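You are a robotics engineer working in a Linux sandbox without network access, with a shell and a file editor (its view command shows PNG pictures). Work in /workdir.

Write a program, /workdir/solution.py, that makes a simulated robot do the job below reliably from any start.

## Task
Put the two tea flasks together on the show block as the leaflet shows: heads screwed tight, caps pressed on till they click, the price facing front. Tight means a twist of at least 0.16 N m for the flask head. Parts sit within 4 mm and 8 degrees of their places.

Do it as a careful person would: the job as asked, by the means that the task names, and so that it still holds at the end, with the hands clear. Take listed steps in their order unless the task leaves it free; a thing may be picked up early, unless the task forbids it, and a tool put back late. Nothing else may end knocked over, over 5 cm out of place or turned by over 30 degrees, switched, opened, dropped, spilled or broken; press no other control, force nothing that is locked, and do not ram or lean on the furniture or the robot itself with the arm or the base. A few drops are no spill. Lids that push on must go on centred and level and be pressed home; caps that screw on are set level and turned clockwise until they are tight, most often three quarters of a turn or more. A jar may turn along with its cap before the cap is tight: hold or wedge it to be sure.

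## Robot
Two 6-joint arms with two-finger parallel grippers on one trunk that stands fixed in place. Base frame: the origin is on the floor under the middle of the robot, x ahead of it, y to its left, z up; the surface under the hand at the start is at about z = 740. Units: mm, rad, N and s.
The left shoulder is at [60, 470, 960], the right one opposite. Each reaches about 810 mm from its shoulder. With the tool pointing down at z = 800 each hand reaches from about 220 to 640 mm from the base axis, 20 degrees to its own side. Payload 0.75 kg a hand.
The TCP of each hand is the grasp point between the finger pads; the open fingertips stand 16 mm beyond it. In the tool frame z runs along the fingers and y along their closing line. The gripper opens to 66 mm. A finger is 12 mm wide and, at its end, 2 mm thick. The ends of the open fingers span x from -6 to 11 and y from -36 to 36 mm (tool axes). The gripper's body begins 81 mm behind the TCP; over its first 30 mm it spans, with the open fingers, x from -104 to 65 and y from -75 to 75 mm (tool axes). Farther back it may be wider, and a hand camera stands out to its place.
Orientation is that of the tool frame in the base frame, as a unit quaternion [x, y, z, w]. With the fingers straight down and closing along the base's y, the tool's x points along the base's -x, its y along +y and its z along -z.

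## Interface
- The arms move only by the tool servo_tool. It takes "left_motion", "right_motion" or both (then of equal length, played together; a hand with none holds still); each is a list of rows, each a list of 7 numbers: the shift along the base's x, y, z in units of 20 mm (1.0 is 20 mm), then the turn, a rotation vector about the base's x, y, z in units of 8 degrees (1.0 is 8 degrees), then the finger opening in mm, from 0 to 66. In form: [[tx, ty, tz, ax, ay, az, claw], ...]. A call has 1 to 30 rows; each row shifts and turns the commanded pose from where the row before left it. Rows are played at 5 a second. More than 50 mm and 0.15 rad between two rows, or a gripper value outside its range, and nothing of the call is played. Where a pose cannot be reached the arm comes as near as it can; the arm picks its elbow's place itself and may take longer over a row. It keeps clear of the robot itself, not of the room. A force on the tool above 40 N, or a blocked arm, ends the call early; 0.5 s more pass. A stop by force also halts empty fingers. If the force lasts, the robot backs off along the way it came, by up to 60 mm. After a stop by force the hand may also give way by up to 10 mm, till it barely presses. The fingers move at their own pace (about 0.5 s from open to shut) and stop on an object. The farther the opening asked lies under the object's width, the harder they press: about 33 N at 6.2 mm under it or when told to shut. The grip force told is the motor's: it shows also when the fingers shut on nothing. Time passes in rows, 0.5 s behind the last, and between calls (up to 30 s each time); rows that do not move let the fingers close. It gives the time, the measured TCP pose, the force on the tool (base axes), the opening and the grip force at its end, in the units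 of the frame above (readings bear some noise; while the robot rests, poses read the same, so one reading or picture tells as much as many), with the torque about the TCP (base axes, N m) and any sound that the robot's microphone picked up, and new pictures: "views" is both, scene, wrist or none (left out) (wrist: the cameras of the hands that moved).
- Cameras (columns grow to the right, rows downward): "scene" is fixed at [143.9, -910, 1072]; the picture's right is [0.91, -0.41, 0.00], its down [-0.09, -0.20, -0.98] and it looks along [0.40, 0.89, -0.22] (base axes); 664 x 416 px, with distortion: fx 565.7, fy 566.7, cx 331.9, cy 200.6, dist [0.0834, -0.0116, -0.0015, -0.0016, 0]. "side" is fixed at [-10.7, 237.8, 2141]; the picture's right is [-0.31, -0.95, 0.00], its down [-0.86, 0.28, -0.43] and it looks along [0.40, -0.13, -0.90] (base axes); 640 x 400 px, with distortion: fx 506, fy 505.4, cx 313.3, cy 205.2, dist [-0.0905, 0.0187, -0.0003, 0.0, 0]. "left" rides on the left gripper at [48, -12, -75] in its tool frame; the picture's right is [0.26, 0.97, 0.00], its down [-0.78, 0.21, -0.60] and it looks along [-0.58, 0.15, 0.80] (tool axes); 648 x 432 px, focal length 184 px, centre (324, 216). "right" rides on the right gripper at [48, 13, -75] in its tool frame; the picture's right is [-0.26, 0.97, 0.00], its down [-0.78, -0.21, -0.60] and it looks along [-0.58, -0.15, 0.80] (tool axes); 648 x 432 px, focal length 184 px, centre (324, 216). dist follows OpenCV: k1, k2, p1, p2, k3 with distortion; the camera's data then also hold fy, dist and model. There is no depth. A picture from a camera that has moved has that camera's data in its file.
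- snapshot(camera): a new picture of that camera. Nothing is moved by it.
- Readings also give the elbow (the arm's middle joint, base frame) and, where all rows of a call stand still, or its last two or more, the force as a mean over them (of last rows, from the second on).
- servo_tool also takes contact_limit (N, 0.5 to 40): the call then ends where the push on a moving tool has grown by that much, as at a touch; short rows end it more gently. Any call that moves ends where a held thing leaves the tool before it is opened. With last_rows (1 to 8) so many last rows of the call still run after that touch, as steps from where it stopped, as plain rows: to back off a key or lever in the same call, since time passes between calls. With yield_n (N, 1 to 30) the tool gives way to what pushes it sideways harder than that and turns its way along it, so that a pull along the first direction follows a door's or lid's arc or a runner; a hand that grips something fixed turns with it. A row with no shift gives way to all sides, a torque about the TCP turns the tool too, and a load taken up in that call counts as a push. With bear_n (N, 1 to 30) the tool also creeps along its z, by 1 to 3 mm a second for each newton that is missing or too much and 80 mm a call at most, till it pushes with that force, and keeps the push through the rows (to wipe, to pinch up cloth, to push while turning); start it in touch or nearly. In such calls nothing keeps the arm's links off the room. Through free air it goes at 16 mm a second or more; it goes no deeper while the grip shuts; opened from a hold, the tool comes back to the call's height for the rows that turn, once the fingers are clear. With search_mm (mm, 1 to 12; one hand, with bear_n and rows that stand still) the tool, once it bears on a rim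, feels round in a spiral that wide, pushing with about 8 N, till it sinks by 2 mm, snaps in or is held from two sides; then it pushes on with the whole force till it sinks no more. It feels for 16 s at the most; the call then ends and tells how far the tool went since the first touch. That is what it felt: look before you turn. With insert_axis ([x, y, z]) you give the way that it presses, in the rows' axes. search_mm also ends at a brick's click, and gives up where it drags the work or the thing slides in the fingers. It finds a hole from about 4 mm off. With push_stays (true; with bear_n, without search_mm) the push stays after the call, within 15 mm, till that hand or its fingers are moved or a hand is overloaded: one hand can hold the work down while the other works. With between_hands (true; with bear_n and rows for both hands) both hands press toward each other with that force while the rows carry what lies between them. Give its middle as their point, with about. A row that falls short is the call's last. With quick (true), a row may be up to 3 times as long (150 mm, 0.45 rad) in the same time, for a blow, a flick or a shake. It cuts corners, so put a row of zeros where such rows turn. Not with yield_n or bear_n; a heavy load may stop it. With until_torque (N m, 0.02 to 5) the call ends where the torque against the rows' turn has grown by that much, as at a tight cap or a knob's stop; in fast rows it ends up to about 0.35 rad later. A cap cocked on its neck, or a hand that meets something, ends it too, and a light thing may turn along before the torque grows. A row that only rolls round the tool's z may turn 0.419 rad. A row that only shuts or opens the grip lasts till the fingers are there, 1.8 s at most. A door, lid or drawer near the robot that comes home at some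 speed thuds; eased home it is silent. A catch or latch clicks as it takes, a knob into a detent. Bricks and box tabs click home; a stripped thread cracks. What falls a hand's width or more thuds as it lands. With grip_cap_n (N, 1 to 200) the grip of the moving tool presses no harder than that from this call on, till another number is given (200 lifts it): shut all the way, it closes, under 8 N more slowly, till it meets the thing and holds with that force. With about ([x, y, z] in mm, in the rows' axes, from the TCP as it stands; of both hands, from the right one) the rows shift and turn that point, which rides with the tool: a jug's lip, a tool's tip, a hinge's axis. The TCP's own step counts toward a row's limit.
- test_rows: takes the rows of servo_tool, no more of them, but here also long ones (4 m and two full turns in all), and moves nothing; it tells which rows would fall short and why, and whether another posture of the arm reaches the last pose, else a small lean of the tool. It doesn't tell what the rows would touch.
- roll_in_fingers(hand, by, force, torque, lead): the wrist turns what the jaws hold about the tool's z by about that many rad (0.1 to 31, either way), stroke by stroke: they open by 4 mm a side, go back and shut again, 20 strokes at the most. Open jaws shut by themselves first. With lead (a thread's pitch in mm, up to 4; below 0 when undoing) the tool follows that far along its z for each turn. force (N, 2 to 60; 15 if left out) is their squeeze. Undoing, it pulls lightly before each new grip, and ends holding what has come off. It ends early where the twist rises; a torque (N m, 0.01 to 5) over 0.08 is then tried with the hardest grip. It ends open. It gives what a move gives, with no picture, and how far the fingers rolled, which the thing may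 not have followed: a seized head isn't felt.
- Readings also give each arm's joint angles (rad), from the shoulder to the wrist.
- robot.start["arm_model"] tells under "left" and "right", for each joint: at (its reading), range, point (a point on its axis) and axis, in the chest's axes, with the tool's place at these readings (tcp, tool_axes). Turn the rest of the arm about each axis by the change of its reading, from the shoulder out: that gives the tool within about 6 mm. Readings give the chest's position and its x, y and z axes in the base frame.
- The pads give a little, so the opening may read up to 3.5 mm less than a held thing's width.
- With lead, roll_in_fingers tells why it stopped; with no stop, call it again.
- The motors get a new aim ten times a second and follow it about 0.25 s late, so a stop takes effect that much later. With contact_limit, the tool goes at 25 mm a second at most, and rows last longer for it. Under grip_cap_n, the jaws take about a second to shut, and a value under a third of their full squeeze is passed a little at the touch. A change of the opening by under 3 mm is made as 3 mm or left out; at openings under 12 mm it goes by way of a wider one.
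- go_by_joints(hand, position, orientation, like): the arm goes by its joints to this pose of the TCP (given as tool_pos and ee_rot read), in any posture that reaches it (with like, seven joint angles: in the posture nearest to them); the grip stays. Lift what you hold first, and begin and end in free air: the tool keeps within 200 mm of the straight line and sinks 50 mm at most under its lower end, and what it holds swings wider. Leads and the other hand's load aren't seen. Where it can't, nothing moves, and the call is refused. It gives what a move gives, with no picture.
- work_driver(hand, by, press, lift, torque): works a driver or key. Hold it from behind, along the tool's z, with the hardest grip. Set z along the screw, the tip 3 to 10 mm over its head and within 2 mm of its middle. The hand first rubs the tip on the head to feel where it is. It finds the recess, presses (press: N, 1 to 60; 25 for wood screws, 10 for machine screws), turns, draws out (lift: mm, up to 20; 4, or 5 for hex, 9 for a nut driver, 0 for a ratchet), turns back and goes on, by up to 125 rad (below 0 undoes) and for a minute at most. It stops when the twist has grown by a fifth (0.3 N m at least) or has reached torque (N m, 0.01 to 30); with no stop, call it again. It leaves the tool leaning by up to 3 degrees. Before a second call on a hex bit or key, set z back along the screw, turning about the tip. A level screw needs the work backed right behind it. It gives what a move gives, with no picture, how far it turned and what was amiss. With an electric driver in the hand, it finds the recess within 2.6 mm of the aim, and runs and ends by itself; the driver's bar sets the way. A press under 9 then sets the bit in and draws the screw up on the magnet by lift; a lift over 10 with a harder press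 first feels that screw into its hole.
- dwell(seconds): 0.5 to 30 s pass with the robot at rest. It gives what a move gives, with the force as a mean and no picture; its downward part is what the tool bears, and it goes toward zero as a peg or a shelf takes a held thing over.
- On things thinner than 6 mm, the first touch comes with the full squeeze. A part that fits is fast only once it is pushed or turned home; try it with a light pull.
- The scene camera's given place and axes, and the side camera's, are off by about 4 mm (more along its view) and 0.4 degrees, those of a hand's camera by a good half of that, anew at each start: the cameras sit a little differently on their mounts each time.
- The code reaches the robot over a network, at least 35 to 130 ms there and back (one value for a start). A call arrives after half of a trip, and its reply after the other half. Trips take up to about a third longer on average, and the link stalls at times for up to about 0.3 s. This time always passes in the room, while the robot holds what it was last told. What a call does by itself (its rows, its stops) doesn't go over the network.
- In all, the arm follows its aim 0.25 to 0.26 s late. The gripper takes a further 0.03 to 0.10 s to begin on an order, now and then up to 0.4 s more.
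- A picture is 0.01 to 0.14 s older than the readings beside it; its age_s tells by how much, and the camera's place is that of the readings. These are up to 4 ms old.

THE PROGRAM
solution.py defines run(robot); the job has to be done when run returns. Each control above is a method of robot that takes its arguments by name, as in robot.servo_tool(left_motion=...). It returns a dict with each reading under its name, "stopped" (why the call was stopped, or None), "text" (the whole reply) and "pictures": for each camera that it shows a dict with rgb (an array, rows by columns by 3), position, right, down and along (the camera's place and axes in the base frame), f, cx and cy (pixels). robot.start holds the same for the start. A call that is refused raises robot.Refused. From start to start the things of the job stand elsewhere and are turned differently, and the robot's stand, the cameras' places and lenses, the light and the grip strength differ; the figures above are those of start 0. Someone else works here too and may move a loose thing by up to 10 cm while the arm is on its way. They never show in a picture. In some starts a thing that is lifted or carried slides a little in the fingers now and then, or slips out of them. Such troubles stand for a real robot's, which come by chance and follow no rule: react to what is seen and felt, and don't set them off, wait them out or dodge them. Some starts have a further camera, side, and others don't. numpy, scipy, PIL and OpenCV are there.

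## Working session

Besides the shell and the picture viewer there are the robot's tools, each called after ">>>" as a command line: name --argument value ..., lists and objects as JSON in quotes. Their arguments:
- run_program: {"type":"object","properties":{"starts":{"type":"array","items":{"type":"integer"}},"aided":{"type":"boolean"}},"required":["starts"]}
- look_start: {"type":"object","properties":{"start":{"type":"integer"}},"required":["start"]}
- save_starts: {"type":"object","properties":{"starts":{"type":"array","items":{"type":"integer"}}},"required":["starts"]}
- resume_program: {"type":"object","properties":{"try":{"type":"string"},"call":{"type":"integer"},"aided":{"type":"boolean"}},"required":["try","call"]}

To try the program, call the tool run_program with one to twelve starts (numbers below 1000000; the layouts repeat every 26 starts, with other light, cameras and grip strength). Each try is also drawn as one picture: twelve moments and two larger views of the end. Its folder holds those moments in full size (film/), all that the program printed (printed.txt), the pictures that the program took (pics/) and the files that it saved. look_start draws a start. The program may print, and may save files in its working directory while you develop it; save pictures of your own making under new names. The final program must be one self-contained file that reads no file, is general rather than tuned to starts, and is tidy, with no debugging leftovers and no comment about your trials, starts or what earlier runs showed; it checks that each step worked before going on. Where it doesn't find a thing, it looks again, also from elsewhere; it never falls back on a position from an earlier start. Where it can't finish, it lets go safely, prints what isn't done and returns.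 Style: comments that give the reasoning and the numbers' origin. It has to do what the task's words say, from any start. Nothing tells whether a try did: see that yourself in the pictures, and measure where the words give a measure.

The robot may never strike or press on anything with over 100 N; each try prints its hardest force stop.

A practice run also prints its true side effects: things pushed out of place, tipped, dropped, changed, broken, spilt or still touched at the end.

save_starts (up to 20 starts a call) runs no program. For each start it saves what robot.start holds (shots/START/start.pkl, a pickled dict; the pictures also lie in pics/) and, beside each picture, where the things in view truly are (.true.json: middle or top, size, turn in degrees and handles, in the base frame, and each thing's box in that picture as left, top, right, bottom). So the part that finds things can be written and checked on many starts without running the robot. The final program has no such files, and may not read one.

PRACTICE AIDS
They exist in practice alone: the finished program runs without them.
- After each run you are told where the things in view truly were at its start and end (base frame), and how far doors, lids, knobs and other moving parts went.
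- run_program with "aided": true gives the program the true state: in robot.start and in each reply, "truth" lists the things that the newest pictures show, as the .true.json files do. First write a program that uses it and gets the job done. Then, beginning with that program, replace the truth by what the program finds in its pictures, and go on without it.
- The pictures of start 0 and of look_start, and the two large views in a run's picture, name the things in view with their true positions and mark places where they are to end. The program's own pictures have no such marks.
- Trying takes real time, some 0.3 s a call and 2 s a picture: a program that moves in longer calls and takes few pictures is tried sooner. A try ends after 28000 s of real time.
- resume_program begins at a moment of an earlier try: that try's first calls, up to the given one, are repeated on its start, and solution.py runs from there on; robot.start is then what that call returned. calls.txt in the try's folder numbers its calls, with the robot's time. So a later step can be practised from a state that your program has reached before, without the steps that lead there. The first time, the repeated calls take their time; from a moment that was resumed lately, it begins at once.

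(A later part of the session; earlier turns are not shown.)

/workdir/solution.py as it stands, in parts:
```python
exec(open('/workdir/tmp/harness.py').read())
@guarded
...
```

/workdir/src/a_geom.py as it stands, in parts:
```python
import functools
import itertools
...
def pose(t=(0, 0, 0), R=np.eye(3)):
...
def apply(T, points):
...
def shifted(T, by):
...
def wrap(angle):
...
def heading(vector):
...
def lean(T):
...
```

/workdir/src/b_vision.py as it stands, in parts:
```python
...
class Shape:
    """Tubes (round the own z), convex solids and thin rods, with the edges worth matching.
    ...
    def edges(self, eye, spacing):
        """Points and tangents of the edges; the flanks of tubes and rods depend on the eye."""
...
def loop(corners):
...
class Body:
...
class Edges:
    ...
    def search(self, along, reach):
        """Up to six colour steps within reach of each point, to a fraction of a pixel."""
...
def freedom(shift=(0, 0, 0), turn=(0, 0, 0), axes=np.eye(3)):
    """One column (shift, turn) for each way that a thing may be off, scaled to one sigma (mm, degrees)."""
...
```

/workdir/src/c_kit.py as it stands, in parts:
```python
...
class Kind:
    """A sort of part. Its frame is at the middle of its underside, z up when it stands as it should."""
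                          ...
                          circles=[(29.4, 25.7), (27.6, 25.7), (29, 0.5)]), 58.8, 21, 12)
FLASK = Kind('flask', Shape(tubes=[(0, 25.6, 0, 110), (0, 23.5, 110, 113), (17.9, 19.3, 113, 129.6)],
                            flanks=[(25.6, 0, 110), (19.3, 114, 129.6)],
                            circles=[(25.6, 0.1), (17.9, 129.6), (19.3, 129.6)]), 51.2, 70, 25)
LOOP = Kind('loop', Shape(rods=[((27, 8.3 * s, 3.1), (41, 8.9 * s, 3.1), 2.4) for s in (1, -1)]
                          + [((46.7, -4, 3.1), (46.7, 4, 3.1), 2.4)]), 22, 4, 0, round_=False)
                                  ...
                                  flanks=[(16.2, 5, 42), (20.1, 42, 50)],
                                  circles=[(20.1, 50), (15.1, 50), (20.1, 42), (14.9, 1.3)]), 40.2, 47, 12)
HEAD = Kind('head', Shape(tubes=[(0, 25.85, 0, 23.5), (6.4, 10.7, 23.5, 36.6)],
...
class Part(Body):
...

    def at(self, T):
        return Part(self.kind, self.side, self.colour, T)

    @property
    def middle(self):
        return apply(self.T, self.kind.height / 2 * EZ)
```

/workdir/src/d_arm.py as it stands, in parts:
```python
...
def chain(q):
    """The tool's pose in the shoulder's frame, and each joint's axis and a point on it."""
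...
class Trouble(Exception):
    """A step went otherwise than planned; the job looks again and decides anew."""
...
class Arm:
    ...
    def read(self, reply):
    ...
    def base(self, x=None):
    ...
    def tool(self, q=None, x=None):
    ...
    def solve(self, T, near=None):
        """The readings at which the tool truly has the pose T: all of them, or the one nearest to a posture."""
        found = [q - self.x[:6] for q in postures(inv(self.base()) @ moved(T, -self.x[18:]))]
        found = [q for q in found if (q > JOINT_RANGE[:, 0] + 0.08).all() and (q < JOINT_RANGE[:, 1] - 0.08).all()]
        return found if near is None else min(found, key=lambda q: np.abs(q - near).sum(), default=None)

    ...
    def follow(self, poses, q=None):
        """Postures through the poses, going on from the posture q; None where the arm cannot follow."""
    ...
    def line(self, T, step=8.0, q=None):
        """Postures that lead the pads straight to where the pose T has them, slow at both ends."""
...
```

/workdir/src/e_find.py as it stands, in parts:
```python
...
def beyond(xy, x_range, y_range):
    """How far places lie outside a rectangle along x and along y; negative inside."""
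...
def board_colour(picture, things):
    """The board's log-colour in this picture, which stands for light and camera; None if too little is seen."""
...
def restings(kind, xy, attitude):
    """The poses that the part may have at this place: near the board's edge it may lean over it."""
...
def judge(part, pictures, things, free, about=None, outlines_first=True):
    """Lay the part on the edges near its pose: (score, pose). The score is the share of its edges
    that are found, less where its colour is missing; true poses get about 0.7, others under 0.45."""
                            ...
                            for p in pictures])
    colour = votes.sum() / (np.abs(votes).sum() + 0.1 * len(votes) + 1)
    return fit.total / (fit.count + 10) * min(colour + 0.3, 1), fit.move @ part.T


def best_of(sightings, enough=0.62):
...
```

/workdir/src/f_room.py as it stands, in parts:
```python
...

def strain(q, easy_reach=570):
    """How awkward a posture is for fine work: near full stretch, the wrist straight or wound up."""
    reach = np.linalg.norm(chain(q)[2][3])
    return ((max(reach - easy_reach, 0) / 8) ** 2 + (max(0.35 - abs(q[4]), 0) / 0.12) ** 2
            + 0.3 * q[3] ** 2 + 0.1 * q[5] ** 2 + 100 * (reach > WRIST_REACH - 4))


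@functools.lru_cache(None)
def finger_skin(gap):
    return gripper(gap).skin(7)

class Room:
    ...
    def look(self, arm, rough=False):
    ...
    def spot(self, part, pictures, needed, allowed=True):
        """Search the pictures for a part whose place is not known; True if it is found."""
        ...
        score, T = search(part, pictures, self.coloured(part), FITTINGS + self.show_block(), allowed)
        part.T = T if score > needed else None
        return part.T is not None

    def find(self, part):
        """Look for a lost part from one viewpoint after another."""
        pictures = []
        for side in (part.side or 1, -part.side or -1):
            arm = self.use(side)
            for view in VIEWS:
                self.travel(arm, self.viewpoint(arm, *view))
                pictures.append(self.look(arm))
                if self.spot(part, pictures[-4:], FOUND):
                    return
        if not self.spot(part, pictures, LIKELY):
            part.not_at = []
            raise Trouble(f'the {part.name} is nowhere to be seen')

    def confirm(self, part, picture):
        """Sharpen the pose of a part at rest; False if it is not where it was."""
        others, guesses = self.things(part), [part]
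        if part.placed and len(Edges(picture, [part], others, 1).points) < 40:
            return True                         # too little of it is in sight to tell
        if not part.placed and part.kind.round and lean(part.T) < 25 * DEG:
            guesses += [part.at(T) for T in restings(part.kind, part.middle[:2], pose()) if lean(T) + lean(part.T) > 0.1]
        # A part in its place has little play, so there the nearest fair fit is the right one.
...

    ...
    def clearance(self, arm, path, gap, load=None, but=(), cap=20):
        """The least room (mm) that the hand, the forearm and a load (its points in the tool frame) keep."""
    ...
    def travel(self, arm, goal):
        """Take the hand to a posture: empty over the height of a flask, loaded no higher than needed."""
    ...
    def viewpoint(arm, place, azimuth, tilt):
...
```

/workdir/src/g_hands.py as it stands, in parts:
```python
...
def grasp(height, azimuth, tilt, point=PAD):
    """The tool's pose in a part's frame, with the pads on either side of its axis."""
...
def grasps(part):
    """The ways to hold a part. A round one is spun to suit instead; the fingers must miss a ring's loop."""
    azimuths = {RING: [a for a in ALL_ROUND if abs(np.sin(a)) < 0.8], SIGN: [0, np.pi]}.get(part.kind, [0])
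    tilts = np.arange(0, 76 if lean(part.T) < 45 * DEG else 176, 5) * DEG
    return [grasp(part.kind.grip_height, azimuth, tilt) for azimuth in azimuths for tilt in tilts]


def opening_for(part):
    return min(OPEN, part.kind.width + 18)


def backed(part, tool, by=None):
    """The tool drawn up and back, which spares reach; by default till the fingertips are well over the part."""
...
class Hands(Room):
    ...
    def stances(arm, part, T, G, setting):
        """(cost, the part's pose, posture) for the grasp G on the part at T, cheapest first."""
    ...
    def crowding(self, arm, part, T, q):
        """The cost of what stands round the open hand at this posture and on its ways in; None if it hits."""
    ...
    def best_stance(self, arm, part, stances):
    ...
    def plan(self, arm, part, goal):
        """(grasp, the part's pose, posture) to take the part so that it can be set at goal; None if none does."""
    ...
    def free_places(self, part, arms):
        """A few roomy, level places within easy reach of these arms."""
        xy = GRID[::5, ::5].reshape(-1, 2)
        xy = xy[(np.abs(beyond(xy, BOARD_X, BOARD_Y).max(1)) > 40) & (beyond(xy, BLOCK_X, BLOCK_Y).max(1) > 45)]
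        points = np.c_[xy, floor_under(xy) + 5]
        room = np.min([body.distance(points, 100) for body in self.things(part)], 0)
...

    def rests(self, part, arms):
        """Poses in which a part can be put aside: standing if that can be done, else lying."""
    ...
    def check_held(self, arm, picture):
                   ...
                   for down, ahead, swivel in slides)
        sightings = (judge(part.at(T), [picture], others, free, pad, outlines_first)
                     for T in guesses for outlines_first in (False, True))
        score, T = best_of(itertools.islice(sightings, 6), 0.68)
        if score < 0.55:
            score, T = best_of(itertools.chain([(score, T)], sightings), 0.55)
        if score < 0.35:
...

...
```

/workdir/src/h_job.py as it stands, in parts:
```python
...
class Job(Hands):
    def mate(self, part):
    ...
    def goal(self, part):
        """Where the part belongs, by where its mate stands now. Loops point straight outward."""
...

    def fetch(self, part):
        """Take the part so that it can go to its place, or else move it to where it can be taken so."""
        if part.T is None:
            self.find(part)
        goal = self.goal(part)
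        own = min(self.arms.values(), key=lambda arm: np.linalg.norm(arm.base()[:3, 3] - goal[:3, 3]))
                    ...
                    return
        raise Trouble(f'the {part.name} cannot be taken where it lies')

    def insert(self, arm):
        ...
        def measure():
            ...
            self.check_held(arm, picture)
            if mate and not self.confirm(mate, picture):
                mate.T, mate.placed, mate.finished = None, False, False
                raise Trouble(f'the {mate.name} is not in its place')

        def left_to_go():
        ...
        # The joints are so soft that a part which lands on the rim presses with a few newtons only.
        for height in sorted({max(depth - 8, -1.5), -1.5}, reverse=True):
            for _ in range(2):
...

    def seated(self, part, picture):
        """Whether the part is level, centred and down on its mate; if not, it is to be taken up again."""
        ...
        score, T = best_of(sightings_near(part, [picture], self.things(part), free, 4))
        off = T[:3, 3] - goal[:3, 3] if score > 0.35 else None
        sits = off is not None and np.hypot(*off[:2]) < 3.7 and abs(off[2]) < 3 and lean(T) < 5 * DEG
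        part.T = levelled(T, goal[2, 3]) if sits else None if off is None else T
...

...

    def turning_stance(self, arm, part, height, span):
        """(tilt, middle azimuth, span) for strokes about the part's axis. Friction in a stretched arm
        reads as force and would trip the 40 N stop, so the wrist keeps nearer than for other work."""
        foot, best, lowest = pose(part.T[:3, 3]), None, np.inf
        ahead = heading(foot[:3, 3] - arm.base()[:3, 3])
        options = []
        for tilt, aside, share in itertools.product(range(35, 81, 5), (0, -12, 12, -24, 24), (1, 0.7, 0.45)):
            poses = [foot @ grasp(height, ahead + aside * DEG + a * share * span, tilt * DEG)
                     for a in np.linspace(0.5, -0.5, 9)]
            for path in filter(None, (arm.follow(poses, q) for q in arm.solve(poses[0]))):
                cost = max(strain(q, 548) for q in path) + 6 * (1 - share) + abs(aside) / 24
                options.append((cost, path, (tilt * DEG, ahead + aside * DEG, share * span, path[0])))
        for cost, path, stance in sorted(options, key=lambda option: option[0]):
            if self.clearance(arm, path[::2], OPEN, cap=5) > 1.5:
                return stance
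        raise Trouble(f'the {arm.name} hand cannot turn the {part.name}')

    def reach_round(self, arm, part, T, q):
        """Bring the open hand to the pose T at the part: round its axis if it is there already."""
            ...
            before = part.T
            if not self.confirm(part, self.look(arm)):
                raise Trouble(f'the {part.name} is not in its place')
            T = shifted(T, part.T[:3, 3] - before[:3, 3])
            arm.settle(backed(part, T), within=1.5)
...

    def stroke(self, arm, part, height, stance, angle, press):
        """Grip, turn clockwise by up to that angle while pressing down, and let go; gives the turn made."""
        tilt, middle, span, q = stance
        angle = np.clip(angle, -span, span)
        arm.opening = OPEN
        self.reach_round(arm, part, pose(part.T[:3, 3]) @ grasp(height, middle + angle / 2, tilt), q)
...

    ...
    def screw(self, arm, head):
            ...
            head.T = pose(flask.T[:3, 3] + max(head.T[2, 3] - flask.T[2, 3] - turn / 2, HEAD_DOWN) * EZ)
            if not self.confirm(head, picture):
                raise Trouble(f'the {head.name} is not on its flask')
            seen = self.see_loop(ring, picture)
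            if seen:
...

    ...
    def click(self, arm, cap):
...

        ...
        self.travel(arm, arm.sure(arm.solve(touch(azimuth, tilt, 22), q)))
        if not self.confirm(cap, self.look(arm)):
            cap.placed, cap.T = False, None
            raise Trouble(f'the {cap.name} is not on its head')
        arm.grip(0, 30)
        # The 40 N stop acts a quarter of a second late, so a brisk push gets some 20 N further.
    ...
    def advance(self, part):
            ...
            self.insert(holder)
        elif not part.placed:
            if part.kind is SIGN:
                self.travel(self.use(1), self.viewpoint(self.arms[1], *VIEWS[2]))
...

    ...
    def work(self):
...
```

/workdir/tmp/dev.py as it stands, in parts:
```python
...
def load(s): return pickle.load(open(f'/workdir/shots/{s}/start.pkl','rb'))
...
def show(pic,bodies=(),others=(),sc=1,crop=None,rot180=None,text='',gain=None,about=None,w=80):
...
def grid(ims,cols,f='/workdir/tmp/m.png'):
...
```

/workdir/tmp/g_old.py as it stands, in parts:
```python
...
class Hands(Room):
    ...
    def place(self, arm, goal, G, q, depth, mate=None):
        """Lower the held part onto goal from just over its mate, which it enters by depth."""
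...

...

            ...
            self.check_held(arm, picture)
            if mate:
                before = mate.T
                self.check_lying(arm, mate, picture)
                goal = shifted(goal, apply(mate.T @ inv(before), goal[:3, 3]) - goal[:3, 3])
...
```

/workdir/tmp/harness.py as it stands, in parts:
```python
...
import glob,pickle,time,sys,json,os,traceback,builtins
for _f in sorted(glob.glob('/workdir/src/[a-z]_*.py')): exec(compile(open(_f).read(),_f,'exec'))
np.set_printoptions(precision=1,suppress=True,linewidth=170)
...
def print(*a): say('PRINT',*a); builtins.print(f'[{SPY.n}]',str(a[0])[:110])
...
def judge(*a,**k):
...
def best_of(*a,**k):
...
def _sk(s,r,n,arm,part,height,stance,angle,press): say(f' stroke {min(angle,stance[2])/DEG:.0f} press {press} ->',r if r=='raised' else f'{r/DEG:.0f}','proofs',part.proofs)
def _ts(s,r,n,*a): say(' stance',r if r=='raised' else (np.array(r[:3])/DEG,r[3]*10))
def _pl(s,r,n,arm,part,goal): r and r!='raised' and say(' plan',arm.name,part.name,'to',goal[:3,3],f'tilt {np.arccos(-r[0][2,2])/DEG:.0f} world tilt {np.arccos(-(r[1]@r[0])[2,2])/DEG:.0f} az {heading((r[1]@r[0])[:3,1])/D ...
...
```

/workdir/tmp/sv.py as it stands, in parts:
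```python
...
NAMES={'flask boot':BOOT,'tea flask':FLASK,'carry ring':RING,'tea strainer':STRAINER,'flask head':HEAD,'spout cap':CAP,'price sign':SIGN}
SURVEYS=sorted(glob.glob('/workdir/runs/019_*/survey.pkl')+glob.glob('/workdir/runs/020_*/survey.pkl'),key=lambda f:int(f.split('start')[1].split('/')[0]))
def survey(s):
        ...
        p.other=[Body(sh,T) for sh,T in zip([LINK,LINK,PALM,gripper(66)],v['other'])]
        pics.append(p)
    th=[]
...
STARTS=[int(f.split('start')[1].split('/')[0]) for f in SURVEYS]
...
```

View /workdir/tmp/m.png

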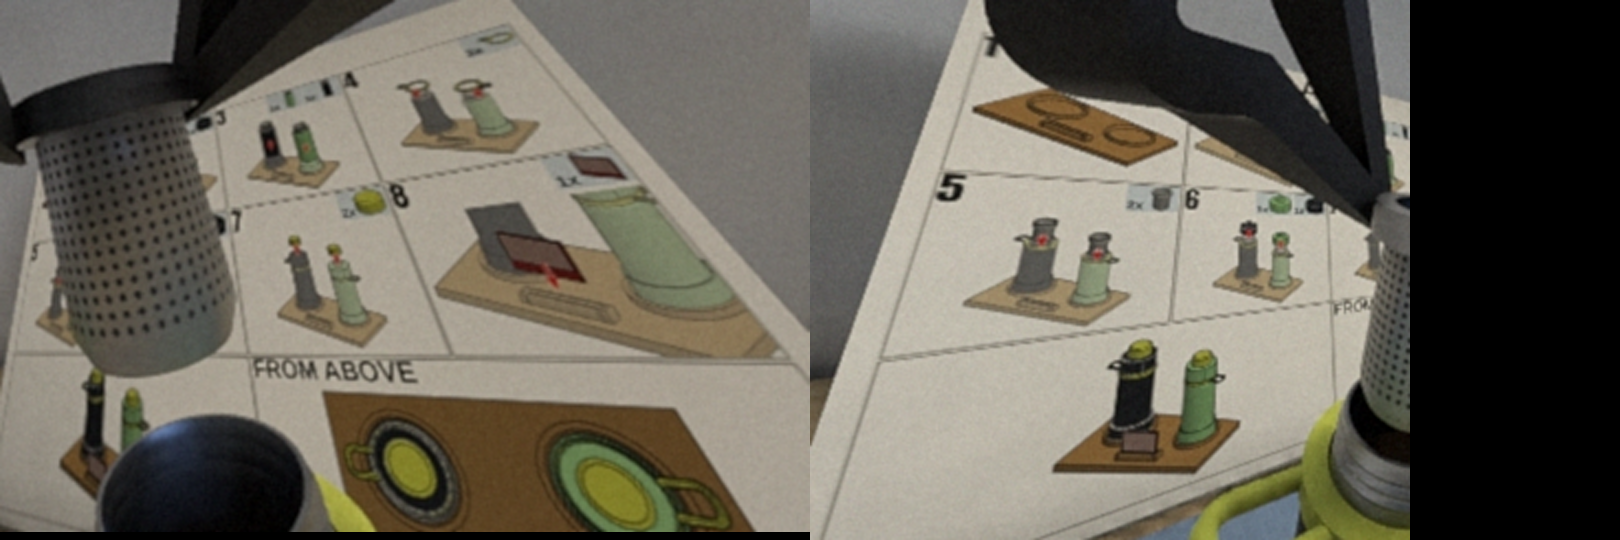

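```bash
cd /workdir && python3 - <<'EOF'
exec(open('/workdir/tmp/sv.py').read())
import collections
d=collections.defaultdict(list)
for f in SURVEYS:
    p=pickle.load(open(f,'rb'))
    for t in p['truth']:
        if t['name'] not in NAMES: d[t['name']].append(((np.array(t['centre'])-p['KIT']).round()[:2],t['size']))
for f in glob.glob('/workdir/runs/02[25]*/log.pkl'):
    log=pickle.load(open(f,'rb'));K=pickle.load(open(glob.glob(f[:-7]+'ck/*.pkl')[0],'rb'))['KIT']
    seen=set()
    for n,name,k,r in log:
        for t in r.get('truth') or []:
            if t['name'] not in NAMES and (t['name'],tuple(t['centre'])) not in seen and 'block' not in t['name'] and 'board' not in t['name']:
                seen.add((t['name'],tuple(t['centre'])));d[t['name']].append(((np.array(t['centre'])-K).round()[:2],t['size']))
for k,v in d.items():
    a=np.array([x for x,_ in v]);print(k,len(v),v[0][1],'x',a[:,0].min(),a[:,0].max(),'|y|',np.abs(a[:,1]).min(),np.abs(a[:,1]).max())
EOF
grep -h "look" -c runs/025_start26/dev.txt; sed -n 1,8p runs/025_start26/calls.txt
```

```text
blue kit board 24 [860.0, 340.0, 20.0] x -22.0 -22.0 |y| 0.0 0.0
show block 22 [230.0, 125.0, 24.0] x -0.0 -0.0 |y| 0.0 0.0
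grey tub 4 [110.0, 130.0, 40.0] x -158.0 -158.0 |y| 675.0 675.0
security tag 4 [50.0, 24.0, 21.0] x -328.0 -328.0 |y| 690.0 690.0
flask leaflet 4 [420.0, 193.0, 265.0] x 258.0 258.0 |y| 0.0 0.0
2
1 2.1 s go_by_joints
2 3.7 s go_by_joints
3 5.4 s servo_tool
4 5.5 s snapshot
5 8.3 s servo_tool
6 8.4 s snapshot
7 12.8 s servo_tool
8 12.9 s snapshot
```

```bash
cd /workdir && cat > tmp/ed.py <<'EOF'
def sub(f,old,new):
    s=open(f).read(); assert s.count(old)>=1,(f,old); open(f,'w').write(s.replace(old,new))
def between(f,a,b,new):
    s=open(f).read(); i=s.index(a); j=s.index(b,i) if b else len(s); open(f,'w').write(s[:i]+new+s[j:])
A,B,C,D,E,F,G,H=['/workdir/src/'+n+'.py' for n in('a_geom','b_vision','c_kit','d_arm','e_find','f_room','g_hands','h_job')]
EOF
python3 - <<'EOF'
exec(open('/workdir/tmp/ed.py').read())
between(C,"FLASK = Kind(","LOOP = Kind(",'''FLASK = Kind('flask', Shape(tubes=[(0, 26, 3.4, 106), (0, 22.6, 0, 3.4), (0, 23.6, 106, 112), (17.9, 19.5, 112, 130)],
                            flanks=[(26, 3.4, 106), (19.5, 119, 129)],
                            circles=[(25, 1.1), (23.6, 112), (17.9, 130), (19.5, 130)]), 52, 70, 25)
''')
sub(C,"40.2, 47, 12)","40.2, 48.5, 12)")
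sub(E,'''    colour = votes.sum() / (np.abs(votes).sum() + 0.1 * len(votes) + 1)
''','''    colour = votes.sum() / (np.abs(votes).sum() + 0.1 * len(votes) + 1)
    if part.placed and not (votes < 0).any():   # of a flask, often just the steel neck is in sight
        colour = max(colour, 0.5)
''')
sub(C,'''    def at(self, T):
        return Part(self.kind, self.side, self.colour, T)
''','''    def at(self, T):
        other = copy.copy(self)
        other.T = T
        return other
''')
sub(A,"import functools","import copy\nimport functools")
sub(G,'''        sightings = (judge(part.at(T), [picture], others, free, pad, outlines_first)
                     for T in guesses for outlines_first in (False, True))
''','''        sightings = (judge(part.at(T), [picture], others, free, pad, outlines_first)
                     for T in guesses for outlines_first in (False, True))
        # Threads and rims offer false edges, so a slide has to earn its place.
        sightings = ((score - 0.008 * np.linalg.norm(T[:3, 3] - part.T[:3, 3]), T) for score, T in sightings)
''')
sub(G,"best_of(itertools.islice(sightings, 6), 0.68)","best_of(itertools.islice(sightings, 6), 0.66)")
sub(G,"xy = xy[(np.abs(beyond(xy, BOARD_X, BOARD_Y).max(1)) > 40) & (beyond(xy, BLOCK_X, BLOCK_Y).max(1) > 45)]",
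      "xy = xy[(np.abs(beyond(xy, BOARD_X, BOARD_Y).max(1)) > 40) & (beyond(xy, BLOCK_X, BLOCK_Y).max(1) > 45)\n                & (np.abs(xy[:, 1]) < BOARD_Y[1])]")
between(F,"    def find(self, part):","    def confirm(",'''    def tour(self, side):
        """Pictures from one viewpoint after another, beginning on that side."""
        for side in (side, -side):
            arm = self.use(side)
            for view in VIEWS:
                self.travel(arm, self.viewpoint(arm, *view))
                yield self.look(arm)

''')
sub(H,'''    def fetch(self, part):
        """Take the part so that it can go to its place, or else move it to where it can be taken so."""
        if part.T is None:
            self.find(part)
''','''    def find(self, part):
        """Look for a part whose whereabouts are not known; it may be in its place after all."""
        pictures = []
        for picture in self.tour(part.side or 1):
            pictures.append(picture)
            part.T = self.goal(part)
            if self.seated(part, picture, FOUND) or part.T is not None or self.spot(part, pictures[-4:], FOUND):
                return
        if not self.spot(part, pictures, LIKELY):
            part.not_at = []
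            raise Trouble(f'the {part.name} is nowhere to be seen')

    def check_placed(self, arm, part, picture):
        """Sharpen the pose of a part in its place. Where one camera misses it, the other hand's is asked."""
        if not (self.confirm(part, picture) or self.confirm(part, self.look(self.arms[-arm.side]))):
            part.T, part.placed, part.finished = None, False, False
            raise Trouble(f'the {part.name} is not in its place')

    def fetch(self, part):
        """Take the part so that it can go to its place, or else move it to where it can be taken so."""
''')
sub(H,'''        raise Trouble(f'the {part.name} cannot be taken where it lies')''','''        part.not_at.append(part.middle[:2])     # it may have been something else that was taken for it
        part.T = None
        raise Trouble(f'the {part.name} cannot be taken where it lies')''')
sub(H,'''            if mate and not self.confirm(mate, picture):
                mate.T, mate.placed, mate.finished = None, False, False
                raise Trouble(f'the {mate.name} is not in its place')
''','''            if mate:
                self.check_placed(arm, mate, picture)
''')
sub(H,'''        for height in sorted({max(depth - 8, -1.5), -1.5}, reverse=True):''','''        # The fingers on a strainer's rim would meet the neck, so that is let go just short of its seat.
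        last = 2.5 if part.kind is STRAINER else -1.5
        for height in sorted({max(depth - 8, last), last}, reverse=True):''')
sub(H,"    def seated(self, part, picture):","    def seated(self, part, picture, needed=0.35):")
sub(H,"if score > 0.35 else None\n","if score > needed else None\n")
between(H,"    def turning_stance(","    def reach_round(",'''    def turning_stance(self, arm, part, height, span):
        """(tilt, middle azimuth, span, postures) for strokes about the part's axis. Friction in a stretched
        arm reads as force and would trip the 40 N stop, so the wrist keeps nearer than for other work."""
        foot, options = pose(part.T[:3, 3]), []
        ahead = heading(foot[:3, 3] - arm.base()[:3, 3])
        for tilt, aside, share in itertools.product(range(35, 81, 5), (0, -12, 12, -24, 24), (1, 0.7, 0.45)):
            poses = [foot @ grasp(height, ahead + aside * DEG + a * share * span, tilt * DEG)
                     for a in np.linspace(0.5, -0.5, 9)]
            for path in filter(None, (arm.follow(poses, q) for q in arm.solve(poses[0]))):
                cost = max(strain(q, 548) for q in path) + 6 * (1 - share) + abs(aside) / 24
                options.append((cost, (tilt * DEG, ahead + aside * DEG, share * span, path)))
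        for _, stance in sorted(options, key=lambda option: option[0]):
            if self.clearance(arm, stance[3][::2], OPEN, cap=5) > 1.5:
                return stance
        raise Trouble(f'the {arm.name} hand cannot turn the {part.name}')

''')
sub(H,'''            if not self.confirm(part, self.look(arm)):
                raise Trouble(f'the {part.name} is not in its place')
            T =''','''            self.check_placed(arm, part, self.look(arm))
            T =''')
sub(H,'''        tilt, middle, span, q = stance
        angle = np.clip(angle, -span, span)
''','''        tilt, middle, span, path = stance
        angle = np.clip(angle, -span, span)
        q = path[round((1 - angle / span) * 4)]
''')
sub(H,'''            if not self.confirm(head, picture):
                raise Trouble(f'the {head.name} is not on its flask')
''','''            self.check_placed(arm, head, picture)
''')
sub(H,'''        if not self.confirm(cap, self.look(arm)):
            cap.placed, cap.T = False, None
            raise Trouble(f'the {cap.name} is not on its head')
''','''        self.check_placed(arm, cap, self.look(arm))
''')
sub(H,'''        elif not part.placed:
''','''        elif part.T is None:
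            self.find(part)
        elif not part.placed:
''')
sub('tmp/harness.py',"r[3]*10))","r[3][0]*10))")
EOF
cat > tmp/t30.py <<'EOF'
exec(open('/workdir/tmp/sv.py').read())
class R:
    Refused=KeyError
def layout(s):
    pics,th,K=survey(s); R.start=load(s%26); job=Job(R,pose(K))
    for a in job.arms.values(): a.q=job.viewpoint(a,*VIEWS[0]); a.gap=66
    for k,side,c,t in th:
        p=job.parts[k,side]
        if t['tilt']>45:
            sc,p.T=search(p,[x for x in pics if x.side==side and not x.__setattr__('other_arm',x.other) and not x.__setattr__('board',board_colour(x,[]))],[LEAFLET],[],np.linalg.norm(GRID-c[:2],axis=2)<30)
        else:
            T=restings(k,c[:2]-(10.5*(k is RING),0),pose()); p.T=min(T,key=lambda T:abs(lean(T)/DEG-t['tilt']))
    job.K=K
    return job
def upto(job,part):
    for p in job.parts.values():
        if p is part: return
        p.T=job.goal(p);p.placed=True
def explain(job,p):
    arm=job.arms[p.side];goal=job.goal(p)
    print('K',job.K,p.name,'middle',p.middle,'axis',p.T[:3,2],'dist',np.linalg.norm(p.middle[:2]-arm.base()[:2,3]),'dir',heading(p.middle-arm.base()[:3,3])/DEG,'goal dist',np.linalg.norm(goal[:2,3]-arm.base()[:2,3]))
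    for G in grasps(p):
        o=[]
        for T,setting in((p.T,False),(goal,True)):
            st=job.stances(arm,p,T,G,setting);b=job.best_stance(arm,p,st)
            o.append((len(st),round(st[0][0],1) if st else None,b and round(b[0],1)))
        print(round(np.arccos(-G[2,2])/DEG),*[' '.join(map(str,x)) for x in o],sep=' | ')
if sys.argv[0].endswith('t30.py'):
    job=layout(41);explain(job,job.parts[BOOT,1])
    for s in (34,36,48,47,50):
        job=layout(s)
        for p in job.parts.values():
            if lean(p.T)>1: a=job.arms[p.side];print(s,job.K,p.name,p.middle,p.T[:3,2],'dist',np.linalg.norm(p.middle[:2]-a.base()[:2,3]).round(),'dir',(heading(p.middle-a.base()[:3,3])/DEG).round(),'axis az',(heading(p.T[:3,2])/DEG).round())
EOF
timeout 500 python3 tmp/t30.py
```

```text
K [625.5 -50.    0. ] left boot middle [-181.5   410.    760.85] axis [0. 0. 1.] dist 399.4446144335908 dir -15.984801520234576 goal dist 741.0703205499461
0 | 34 0.0 0.0 | 0 None None
5 | 34 0.0 0.0 | 0 None None
10 | 53 0.0 0.0 | 0 None None
15 | 60 0.0 0.0 | 0 None None
20 | 62 0.2 0.2 | 0 None None
25 | 63 0.5 0.5 | 0 None None
30 | 64 0.6 0.6 | 0 None None
35 | 65 0.6 0.6 | 0 None None
40 | 63 0.0 0.0 | 0 None None
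45 | 62 0.0 0.0 | 0 None None
50 | 57 0.0 0.0 | 0 None None
55 | 53 0.0 0.0 | 0 None None
60 | 46 0.0 0.2 | 0 None None
65 | 41 0.0 None | 0 None None
70 | 37 0.0 None | 0 None None
75 | 33 0.0 None | 0 None None
34 [575.5 -50.    0. ] left strainer [191.03 340.46 760.25] [ 0.99 -0.04  0.1 ] dist 729.0 dir -14.0 axis az -2.0
36 [575.5 -50.    0. ] right strainer [ 192.9  -261.71  758.51] [ 1.   -0.01  0.08] dist 726.0 dir 13.0 axis az -1.0
48 [575.5  50.    0. ] left strainer [200.18 300.09 756.36] [0.99 0.   0.11] dist 726.0 dir -10.0 axis az 0.0
47 [575.5   0.    0. ] right strainer [ -40.15 -481.91  756.88] [ 0.2  -0.98  0.08] dist 475.0 dir -1.0 axis az -78.0
50 [575.5  50.    0. ] right strainer [   2.59 -476.33  757.18] [ 0.01 -0.99  0.11] dist 520.0 dir 5.0 axis az -89.0
```

```bash
cd /workdir && cat > tmp/t31.py <<'EOF'
exec(open('/workdir/tmp/sv.py').read())
L=Body(Shape(lines=loop([(161.5,-210,740),(161.5,210,740),(292,210,1005),(292,-210,1005)])),pose())
ims=[]
for s in STARTS:
    pics,th,K=survey(s);ps=[p for p in pics]
    f=max((Fit([pics[1],pics[2],pics[5],pics[6]],[Body(Shape(lines=loop([(161.5,-210,741),(161.5,210,741),(292,210,1005),(292,-210,1005)])),pose((dx,dy,0)))],[],np.array([200,0,750.]),freedom((10,10,1),(0,2,3)),((20,False),(8,False),(3,False))) for dx in(-15,0,15) for dy in (-15,0,15)),key=lambda f:f.total)
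    e=f.edges[0]
    if s in(34,36,48): ims.append(show(pics[1 if s!=36 else 5],[L],[],text=s))
    if s==36: ims.append(show(pics[6],[L],[],text=s))
grid(ims,2)
EOF
sed -i '/^    f=max/d;/^    e=f.edges/d' tmp/t31.py; python3 tmp/t31.py; grep -h -o "flask leaflet middle[^;]*" runs/*/printed.txt | sort | uniq -c
```

```text
Traceback (most recent call last):
  File "/workdir/tmp/t31.py", line 6, in <module>
    if s in(34,36,48): ims.append(show(pics[1 if s!=36 else 5],[L],[],text=s))
                                  ~~~~^^^^^^^^^^^^^^^^^^^^^^^^^^^^^^^^^^^^^^^
  File "<string>", line 14, in show
  File "/workdir/src/b_vision.py", line 210, in __init__
    seen = picture.sees(points, others)
  File "/workdir/src/b_vision.py", line 177, in sees
    for body in [*things, *self.other_arm]:
                           ^^^^^^^^^^^^^^
AttributeError: 'Picture' object has no attribute 'other_arm'
```

View /workdir/tmp/m.png

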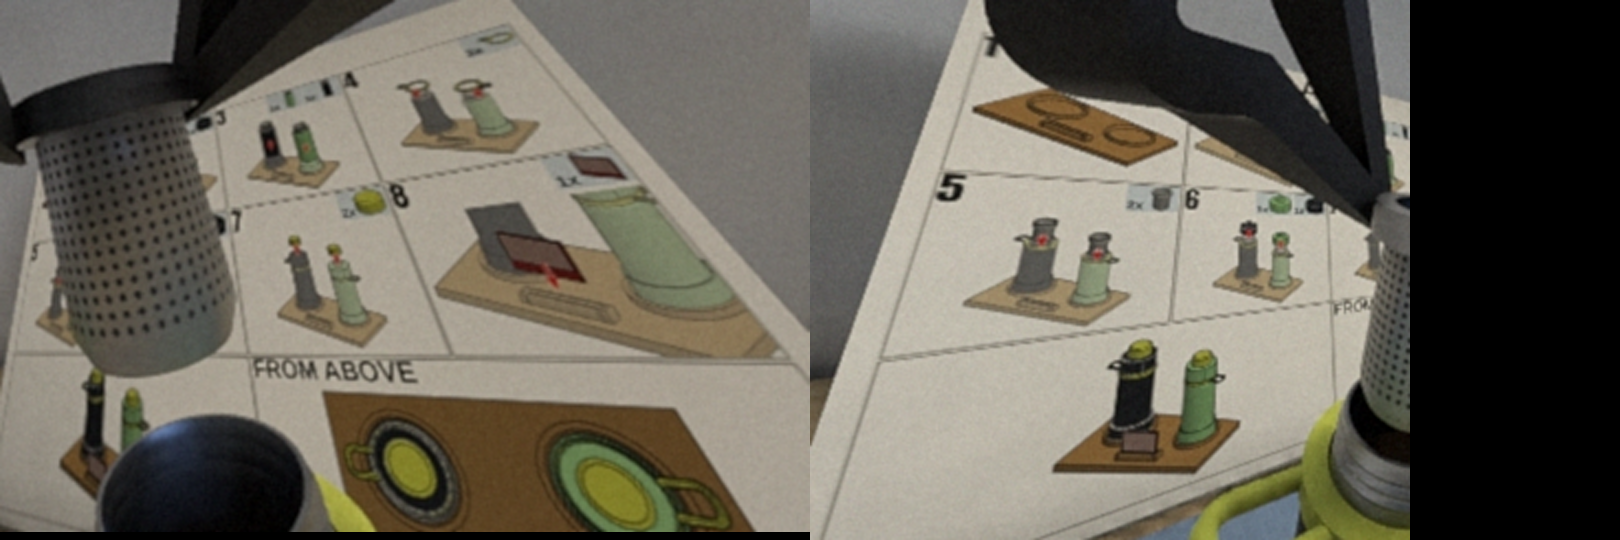

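```bash
cd /workdir && sed -i 's/        pics.append(p)/        p.other_arm=p.other; pics.append(p)/' tmp/sv.py && python3 tmp/t31.py
```

```text
(no output)
```

View /workdir/tmp/m.png

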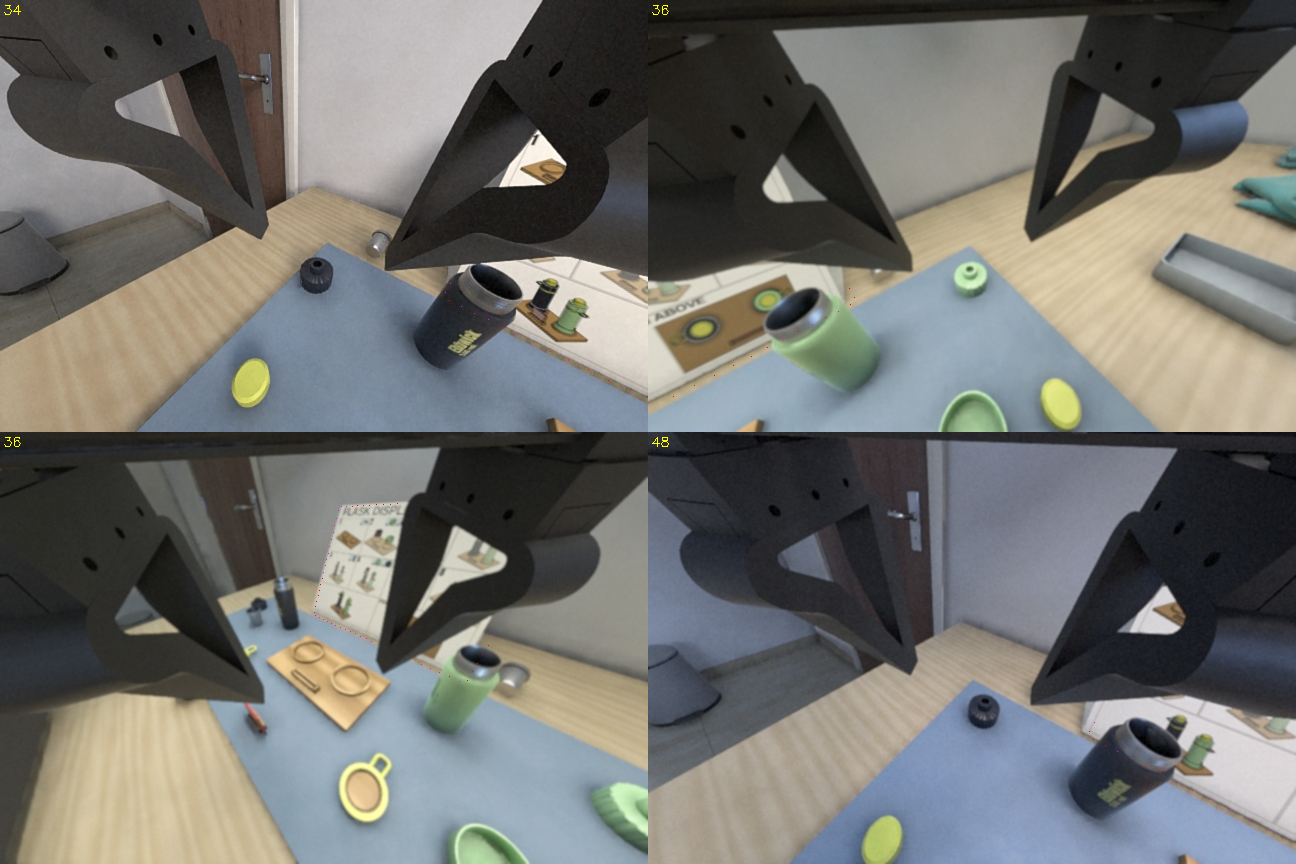

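```bash
cd /workdir && python3 - <<'EOF'
exec(open('/workdir/tmp/ed.py').read())
sub(D,"found = [q for q in found if (q > JOINT_RANGE[:, 0] + 0.08).all() and (q < JOINT_RANGE[:, 1] - 0.08).all()]",
      "found = [q for q in found if (q > JOINT_RANGE[:, 0] + 0.02).all() and (q < JOINT_RANGE[:, 1] - 0.02).all()]")
between(F,"def strain(","@functools.lru_cache(None)\ndef finger_skin",'''def strain(q, easy_reach=570):
    """How awkward a posture is for fine work: near full stretch or a joint's stop, the wrist straight or wound up."""
    reach, spare = np.linalg.norm(chain(q)[2][3]), np.minimum(q - JOINT_RANGE[:, 0], JOINT_RANGE[:, 1] - q)
    spare[1] *= 2                       # the shoulder moves the hand farthest, so it needs the least spare
    return ((max(reach - easy_reach, 0) / 8) ** 2 + (max(0.35 - abs(q[4]), 0) / 0.12) ** 2
            + (max(0.2 - spare.min(), 0) / 0.04) ** 2 + 0.3 * q[3] ** 2 + 0.1 * q[5] ** 2
            + 100 * (reach > WRIST_REACH - 4))


''')
between(G,"    tilts = np.arange(0, 76","def opening_for",'''    if lean(part.T) < 45 * DEG:
        heights, tilts = [part.kind.grip_height], range(0, 76, 5)
    else:                               # a fallen strainer's rim may lie out of reach, and its foot within
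        heights, tilts = [part.kind.grip_height] + [15] * (part.kind is STRAINER), range(0, 176, 5)
    return [grasp(height, azimuth, tilt * DEG) for height in heights for azimuth in azimuths for tilt in tilts]


''')
EOF
cat > tmp/t23.py <<'EOF'
# offline: plans for all parts of some layouts
exec(open('/workdir/tmp/t30.py').read())
for s in [int(a) for a in sys.argv[1:]] or STARTS:
    job=layout(s); t0=time.time(); out=[]
    for p in job.parts.values():
        goal=job.goal(p); own=min(job.arms.values(),key=lambda arm:np.linalg.norm(arm.base()[:3,3]-goal[:3,3]))
        pl=job.plan(own,p,goal)
        if pl is None:
            out.append(f'{p.name} NO');start=p.T
            for k,rest in enumerate(job.rests(p,[own])):
                p.T=start;a=job.plan(own,p,rest);p.T=rest; b=a and job.plan(own,p,goal)
                if b: out.append(f'via#{k} {rest[:3,3].round()} {lean(rest)/DEG:.0f} az{heading(rest[:3,2])/DEG:.0f} t{np.arccos(-a[0][2,2])/DEG:.0f} then t{np.arccos(-b[0][2,2])/DEG:.0f}');break
        else:
            G=pl[0];x=''
            if p.kind is RING: st=job.best_stance(own,p,job.stances(own,p,goal,G,True)); x=f'@{wrap(heading(st[1][:3,0])-heading(goal[:3,0]))/DEG:.0f}'
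            out.append(f'{p.kind.name.split()[-1][:2]}{np.arccos(-G[2,2])/DEG:.0f}{x}')
        p.T=goal
        if p.kind is HEAD:
            for span in (60,26):
                try: st=job.turning_stance(own,p,14,span*DEG); out.append(f'[{st[0]/DEG:.0f},{wrap(st[1]-heading(goal[:3,3]-own.base()[:3,3]))/DEG:.0f},{st[2]/DEG:.0f}]')
                except Trouble: out.append('[NO]')
    print(s,f'{time.time()-t0:.0f}s',' '.join(out),flush=True)
EOF
(timeout 550 python3 tmp/t23.py 41 34 47 > tmp/o1.txt 2>&1 &  timeout 550 python3 tmp/t23.py 36 48 50 > tmp/o2.txt 2>&1; wait); cat tmp/o1.txt tmp/o2.txt
```

```text
41 21s bo55 bo40 fl75 fl35 ri55@-130 ri50@50 st60 st70 he55 [80,0,42] [80,0,26] he40 [80,0,60] [80,0,26] ca55 ca50 si40
34 39s bo45 bo40 fl75 fl25 ri40@0 ri25@0 left strainer NO st30 he50 [80,0,60] [80,0,26] he30 [40,0,60] [35,0,26] ca50 ca45 si25
47 25s bo40 bo40 fl35 fl35 ri35@0 ri35@0 st70 st75 he35 [50,0,60] [45,0,26] he35 [50,0,60] [45,0,26] ca50 ca50 si45
36 42s bo45 bo25 fl45 fl25 ri40@0 ri25@0 st55 right strainer NO he50 [80,0,60] [80,0,26] he30 [40,0,60] [35,0,26] ca55 ca45 si25
48 26s bo25 bo45 fl25 fl75 ri25@0 ri40@0 left strainer NO via#5 [-272.   18.  756.] 86 az60 t130 then t70 st45 he30 [40,0,60] [35,0,26] he50 [80,0,60] [80,0,26] ca45 ca50 si25
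50 26s bo60 bo45 fl25 fl75 ri25@0 ri40@0 st70 st50 he30 [40,0,60] [35,0,26] he50 [80,0,60] [80,0,26] ca45 ca50 si25
```

```bash
cd /workdir && cat > tmp/t32.py <<'EOF'
exec(open('/workdir/tmp/t30.py').read())
job=layout(34);p=job.parts[FLASK,1];upto(job,p);explain(job,p)
p=job.parts[STRAINER,1];upto(job,p);arm=job.arms[1]
for G in grasps(p):
    st=job.stances(arm,p,p.T,G,False)
    if st:
        c,T,q=st[0];there,tool=p.at(T),arm.tool(q)
        print(apply(G,PAD)[2].round(),round(np.arccos(-G[2,2])/DEG),len(st),round(c,1),q,job.crowding(arm,p,T,q),[arm.line(e,25,q) is not None for e in (backed(there,tool),shifted(tool,67*EZ))],job.clearance(arm,[q],58,but=[p]))
print(list(job.free_places(p,[arm])))
EOF
timeout 550 python3 tmp/t32.py
```

```text
K [575.5 -50.    0. ] left flask middle [ 68.5 219.  813. ] axis [0. 0. 1.] dist 657.0060882518518 dir -27.267074608636616 goal dist 702.5490872529833
0 | 0 None None | 0 None None
5 | 0 None None | 0 None None
10 | 0 None None | 0 None None
15 | 0 None None | 0 None None
20 | 5 107.8 None | 0 None None
25 | 14 0.4 0.4 | 0 None None
30 | 19 0.0 0.0 | 0 None None
35 | 21 0.0 0.0 | 5 5.4 5.4
40 | 21 0.0 0.0 | 13 0.2 0.2
45 | 24 0.2 0.2 | 13 0.0 0.0
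50 | 24 0.5 0.5 | 17 0.2 0.2
55 | 24 0.7 0.7 | 18 0.5 0.5
60 | 24 0.5 0.5 | 18 0.7 0.7
65 | 24 0.0 0.0 | 17 0.7 0.7
70 | 23 0.0 0.0 | 17 0.0 0.0
75 | 21 0.0 0.0 | 17 0.0 0.0
15.0 125 1 17.6 [-0.25  1.19  0.71 -0.01  0.51 -0.25] None [True, True] -0.12379537209438007
15.0 130 3 3.1 [-0.26  1.15  0.85  0.08  0.33 -0.34] None [True, True] -0.7659115635119562
15.0 135 6 2.1 [-0.31  1.15  0.89  0.73  0.32 -0.88] None [True, True] 0.6891813090450185
15.0 140 6 1.9 [-0.32  1.13  0.97  1.23  0.24 -1.37] None [True, True] -7.37737281226234
15.0 145 6 1.9 [-0.32  1.13  1.03 -1.32 -0.25  1.17] None [True, True] -7.364125068230873
15.0 150 6 1.8 [-0.29  1.13  1.1  -0.54 -0.28  0.27] None [True, True] -16.179998313431838
15.0 155 6 4.5 [-0.3   1.16  1.12 -0.45 -0.41  0.17] None [True, True] -24.2869246727397
15.0 160 4 13.0 [-0.31  1.19  1.12 -0.41 -0.53  0.13] None [True, True] -32.12948989727704
[array([-240.,  160.]), array([-120.,  280.]), array([-300.,  120.])]
```

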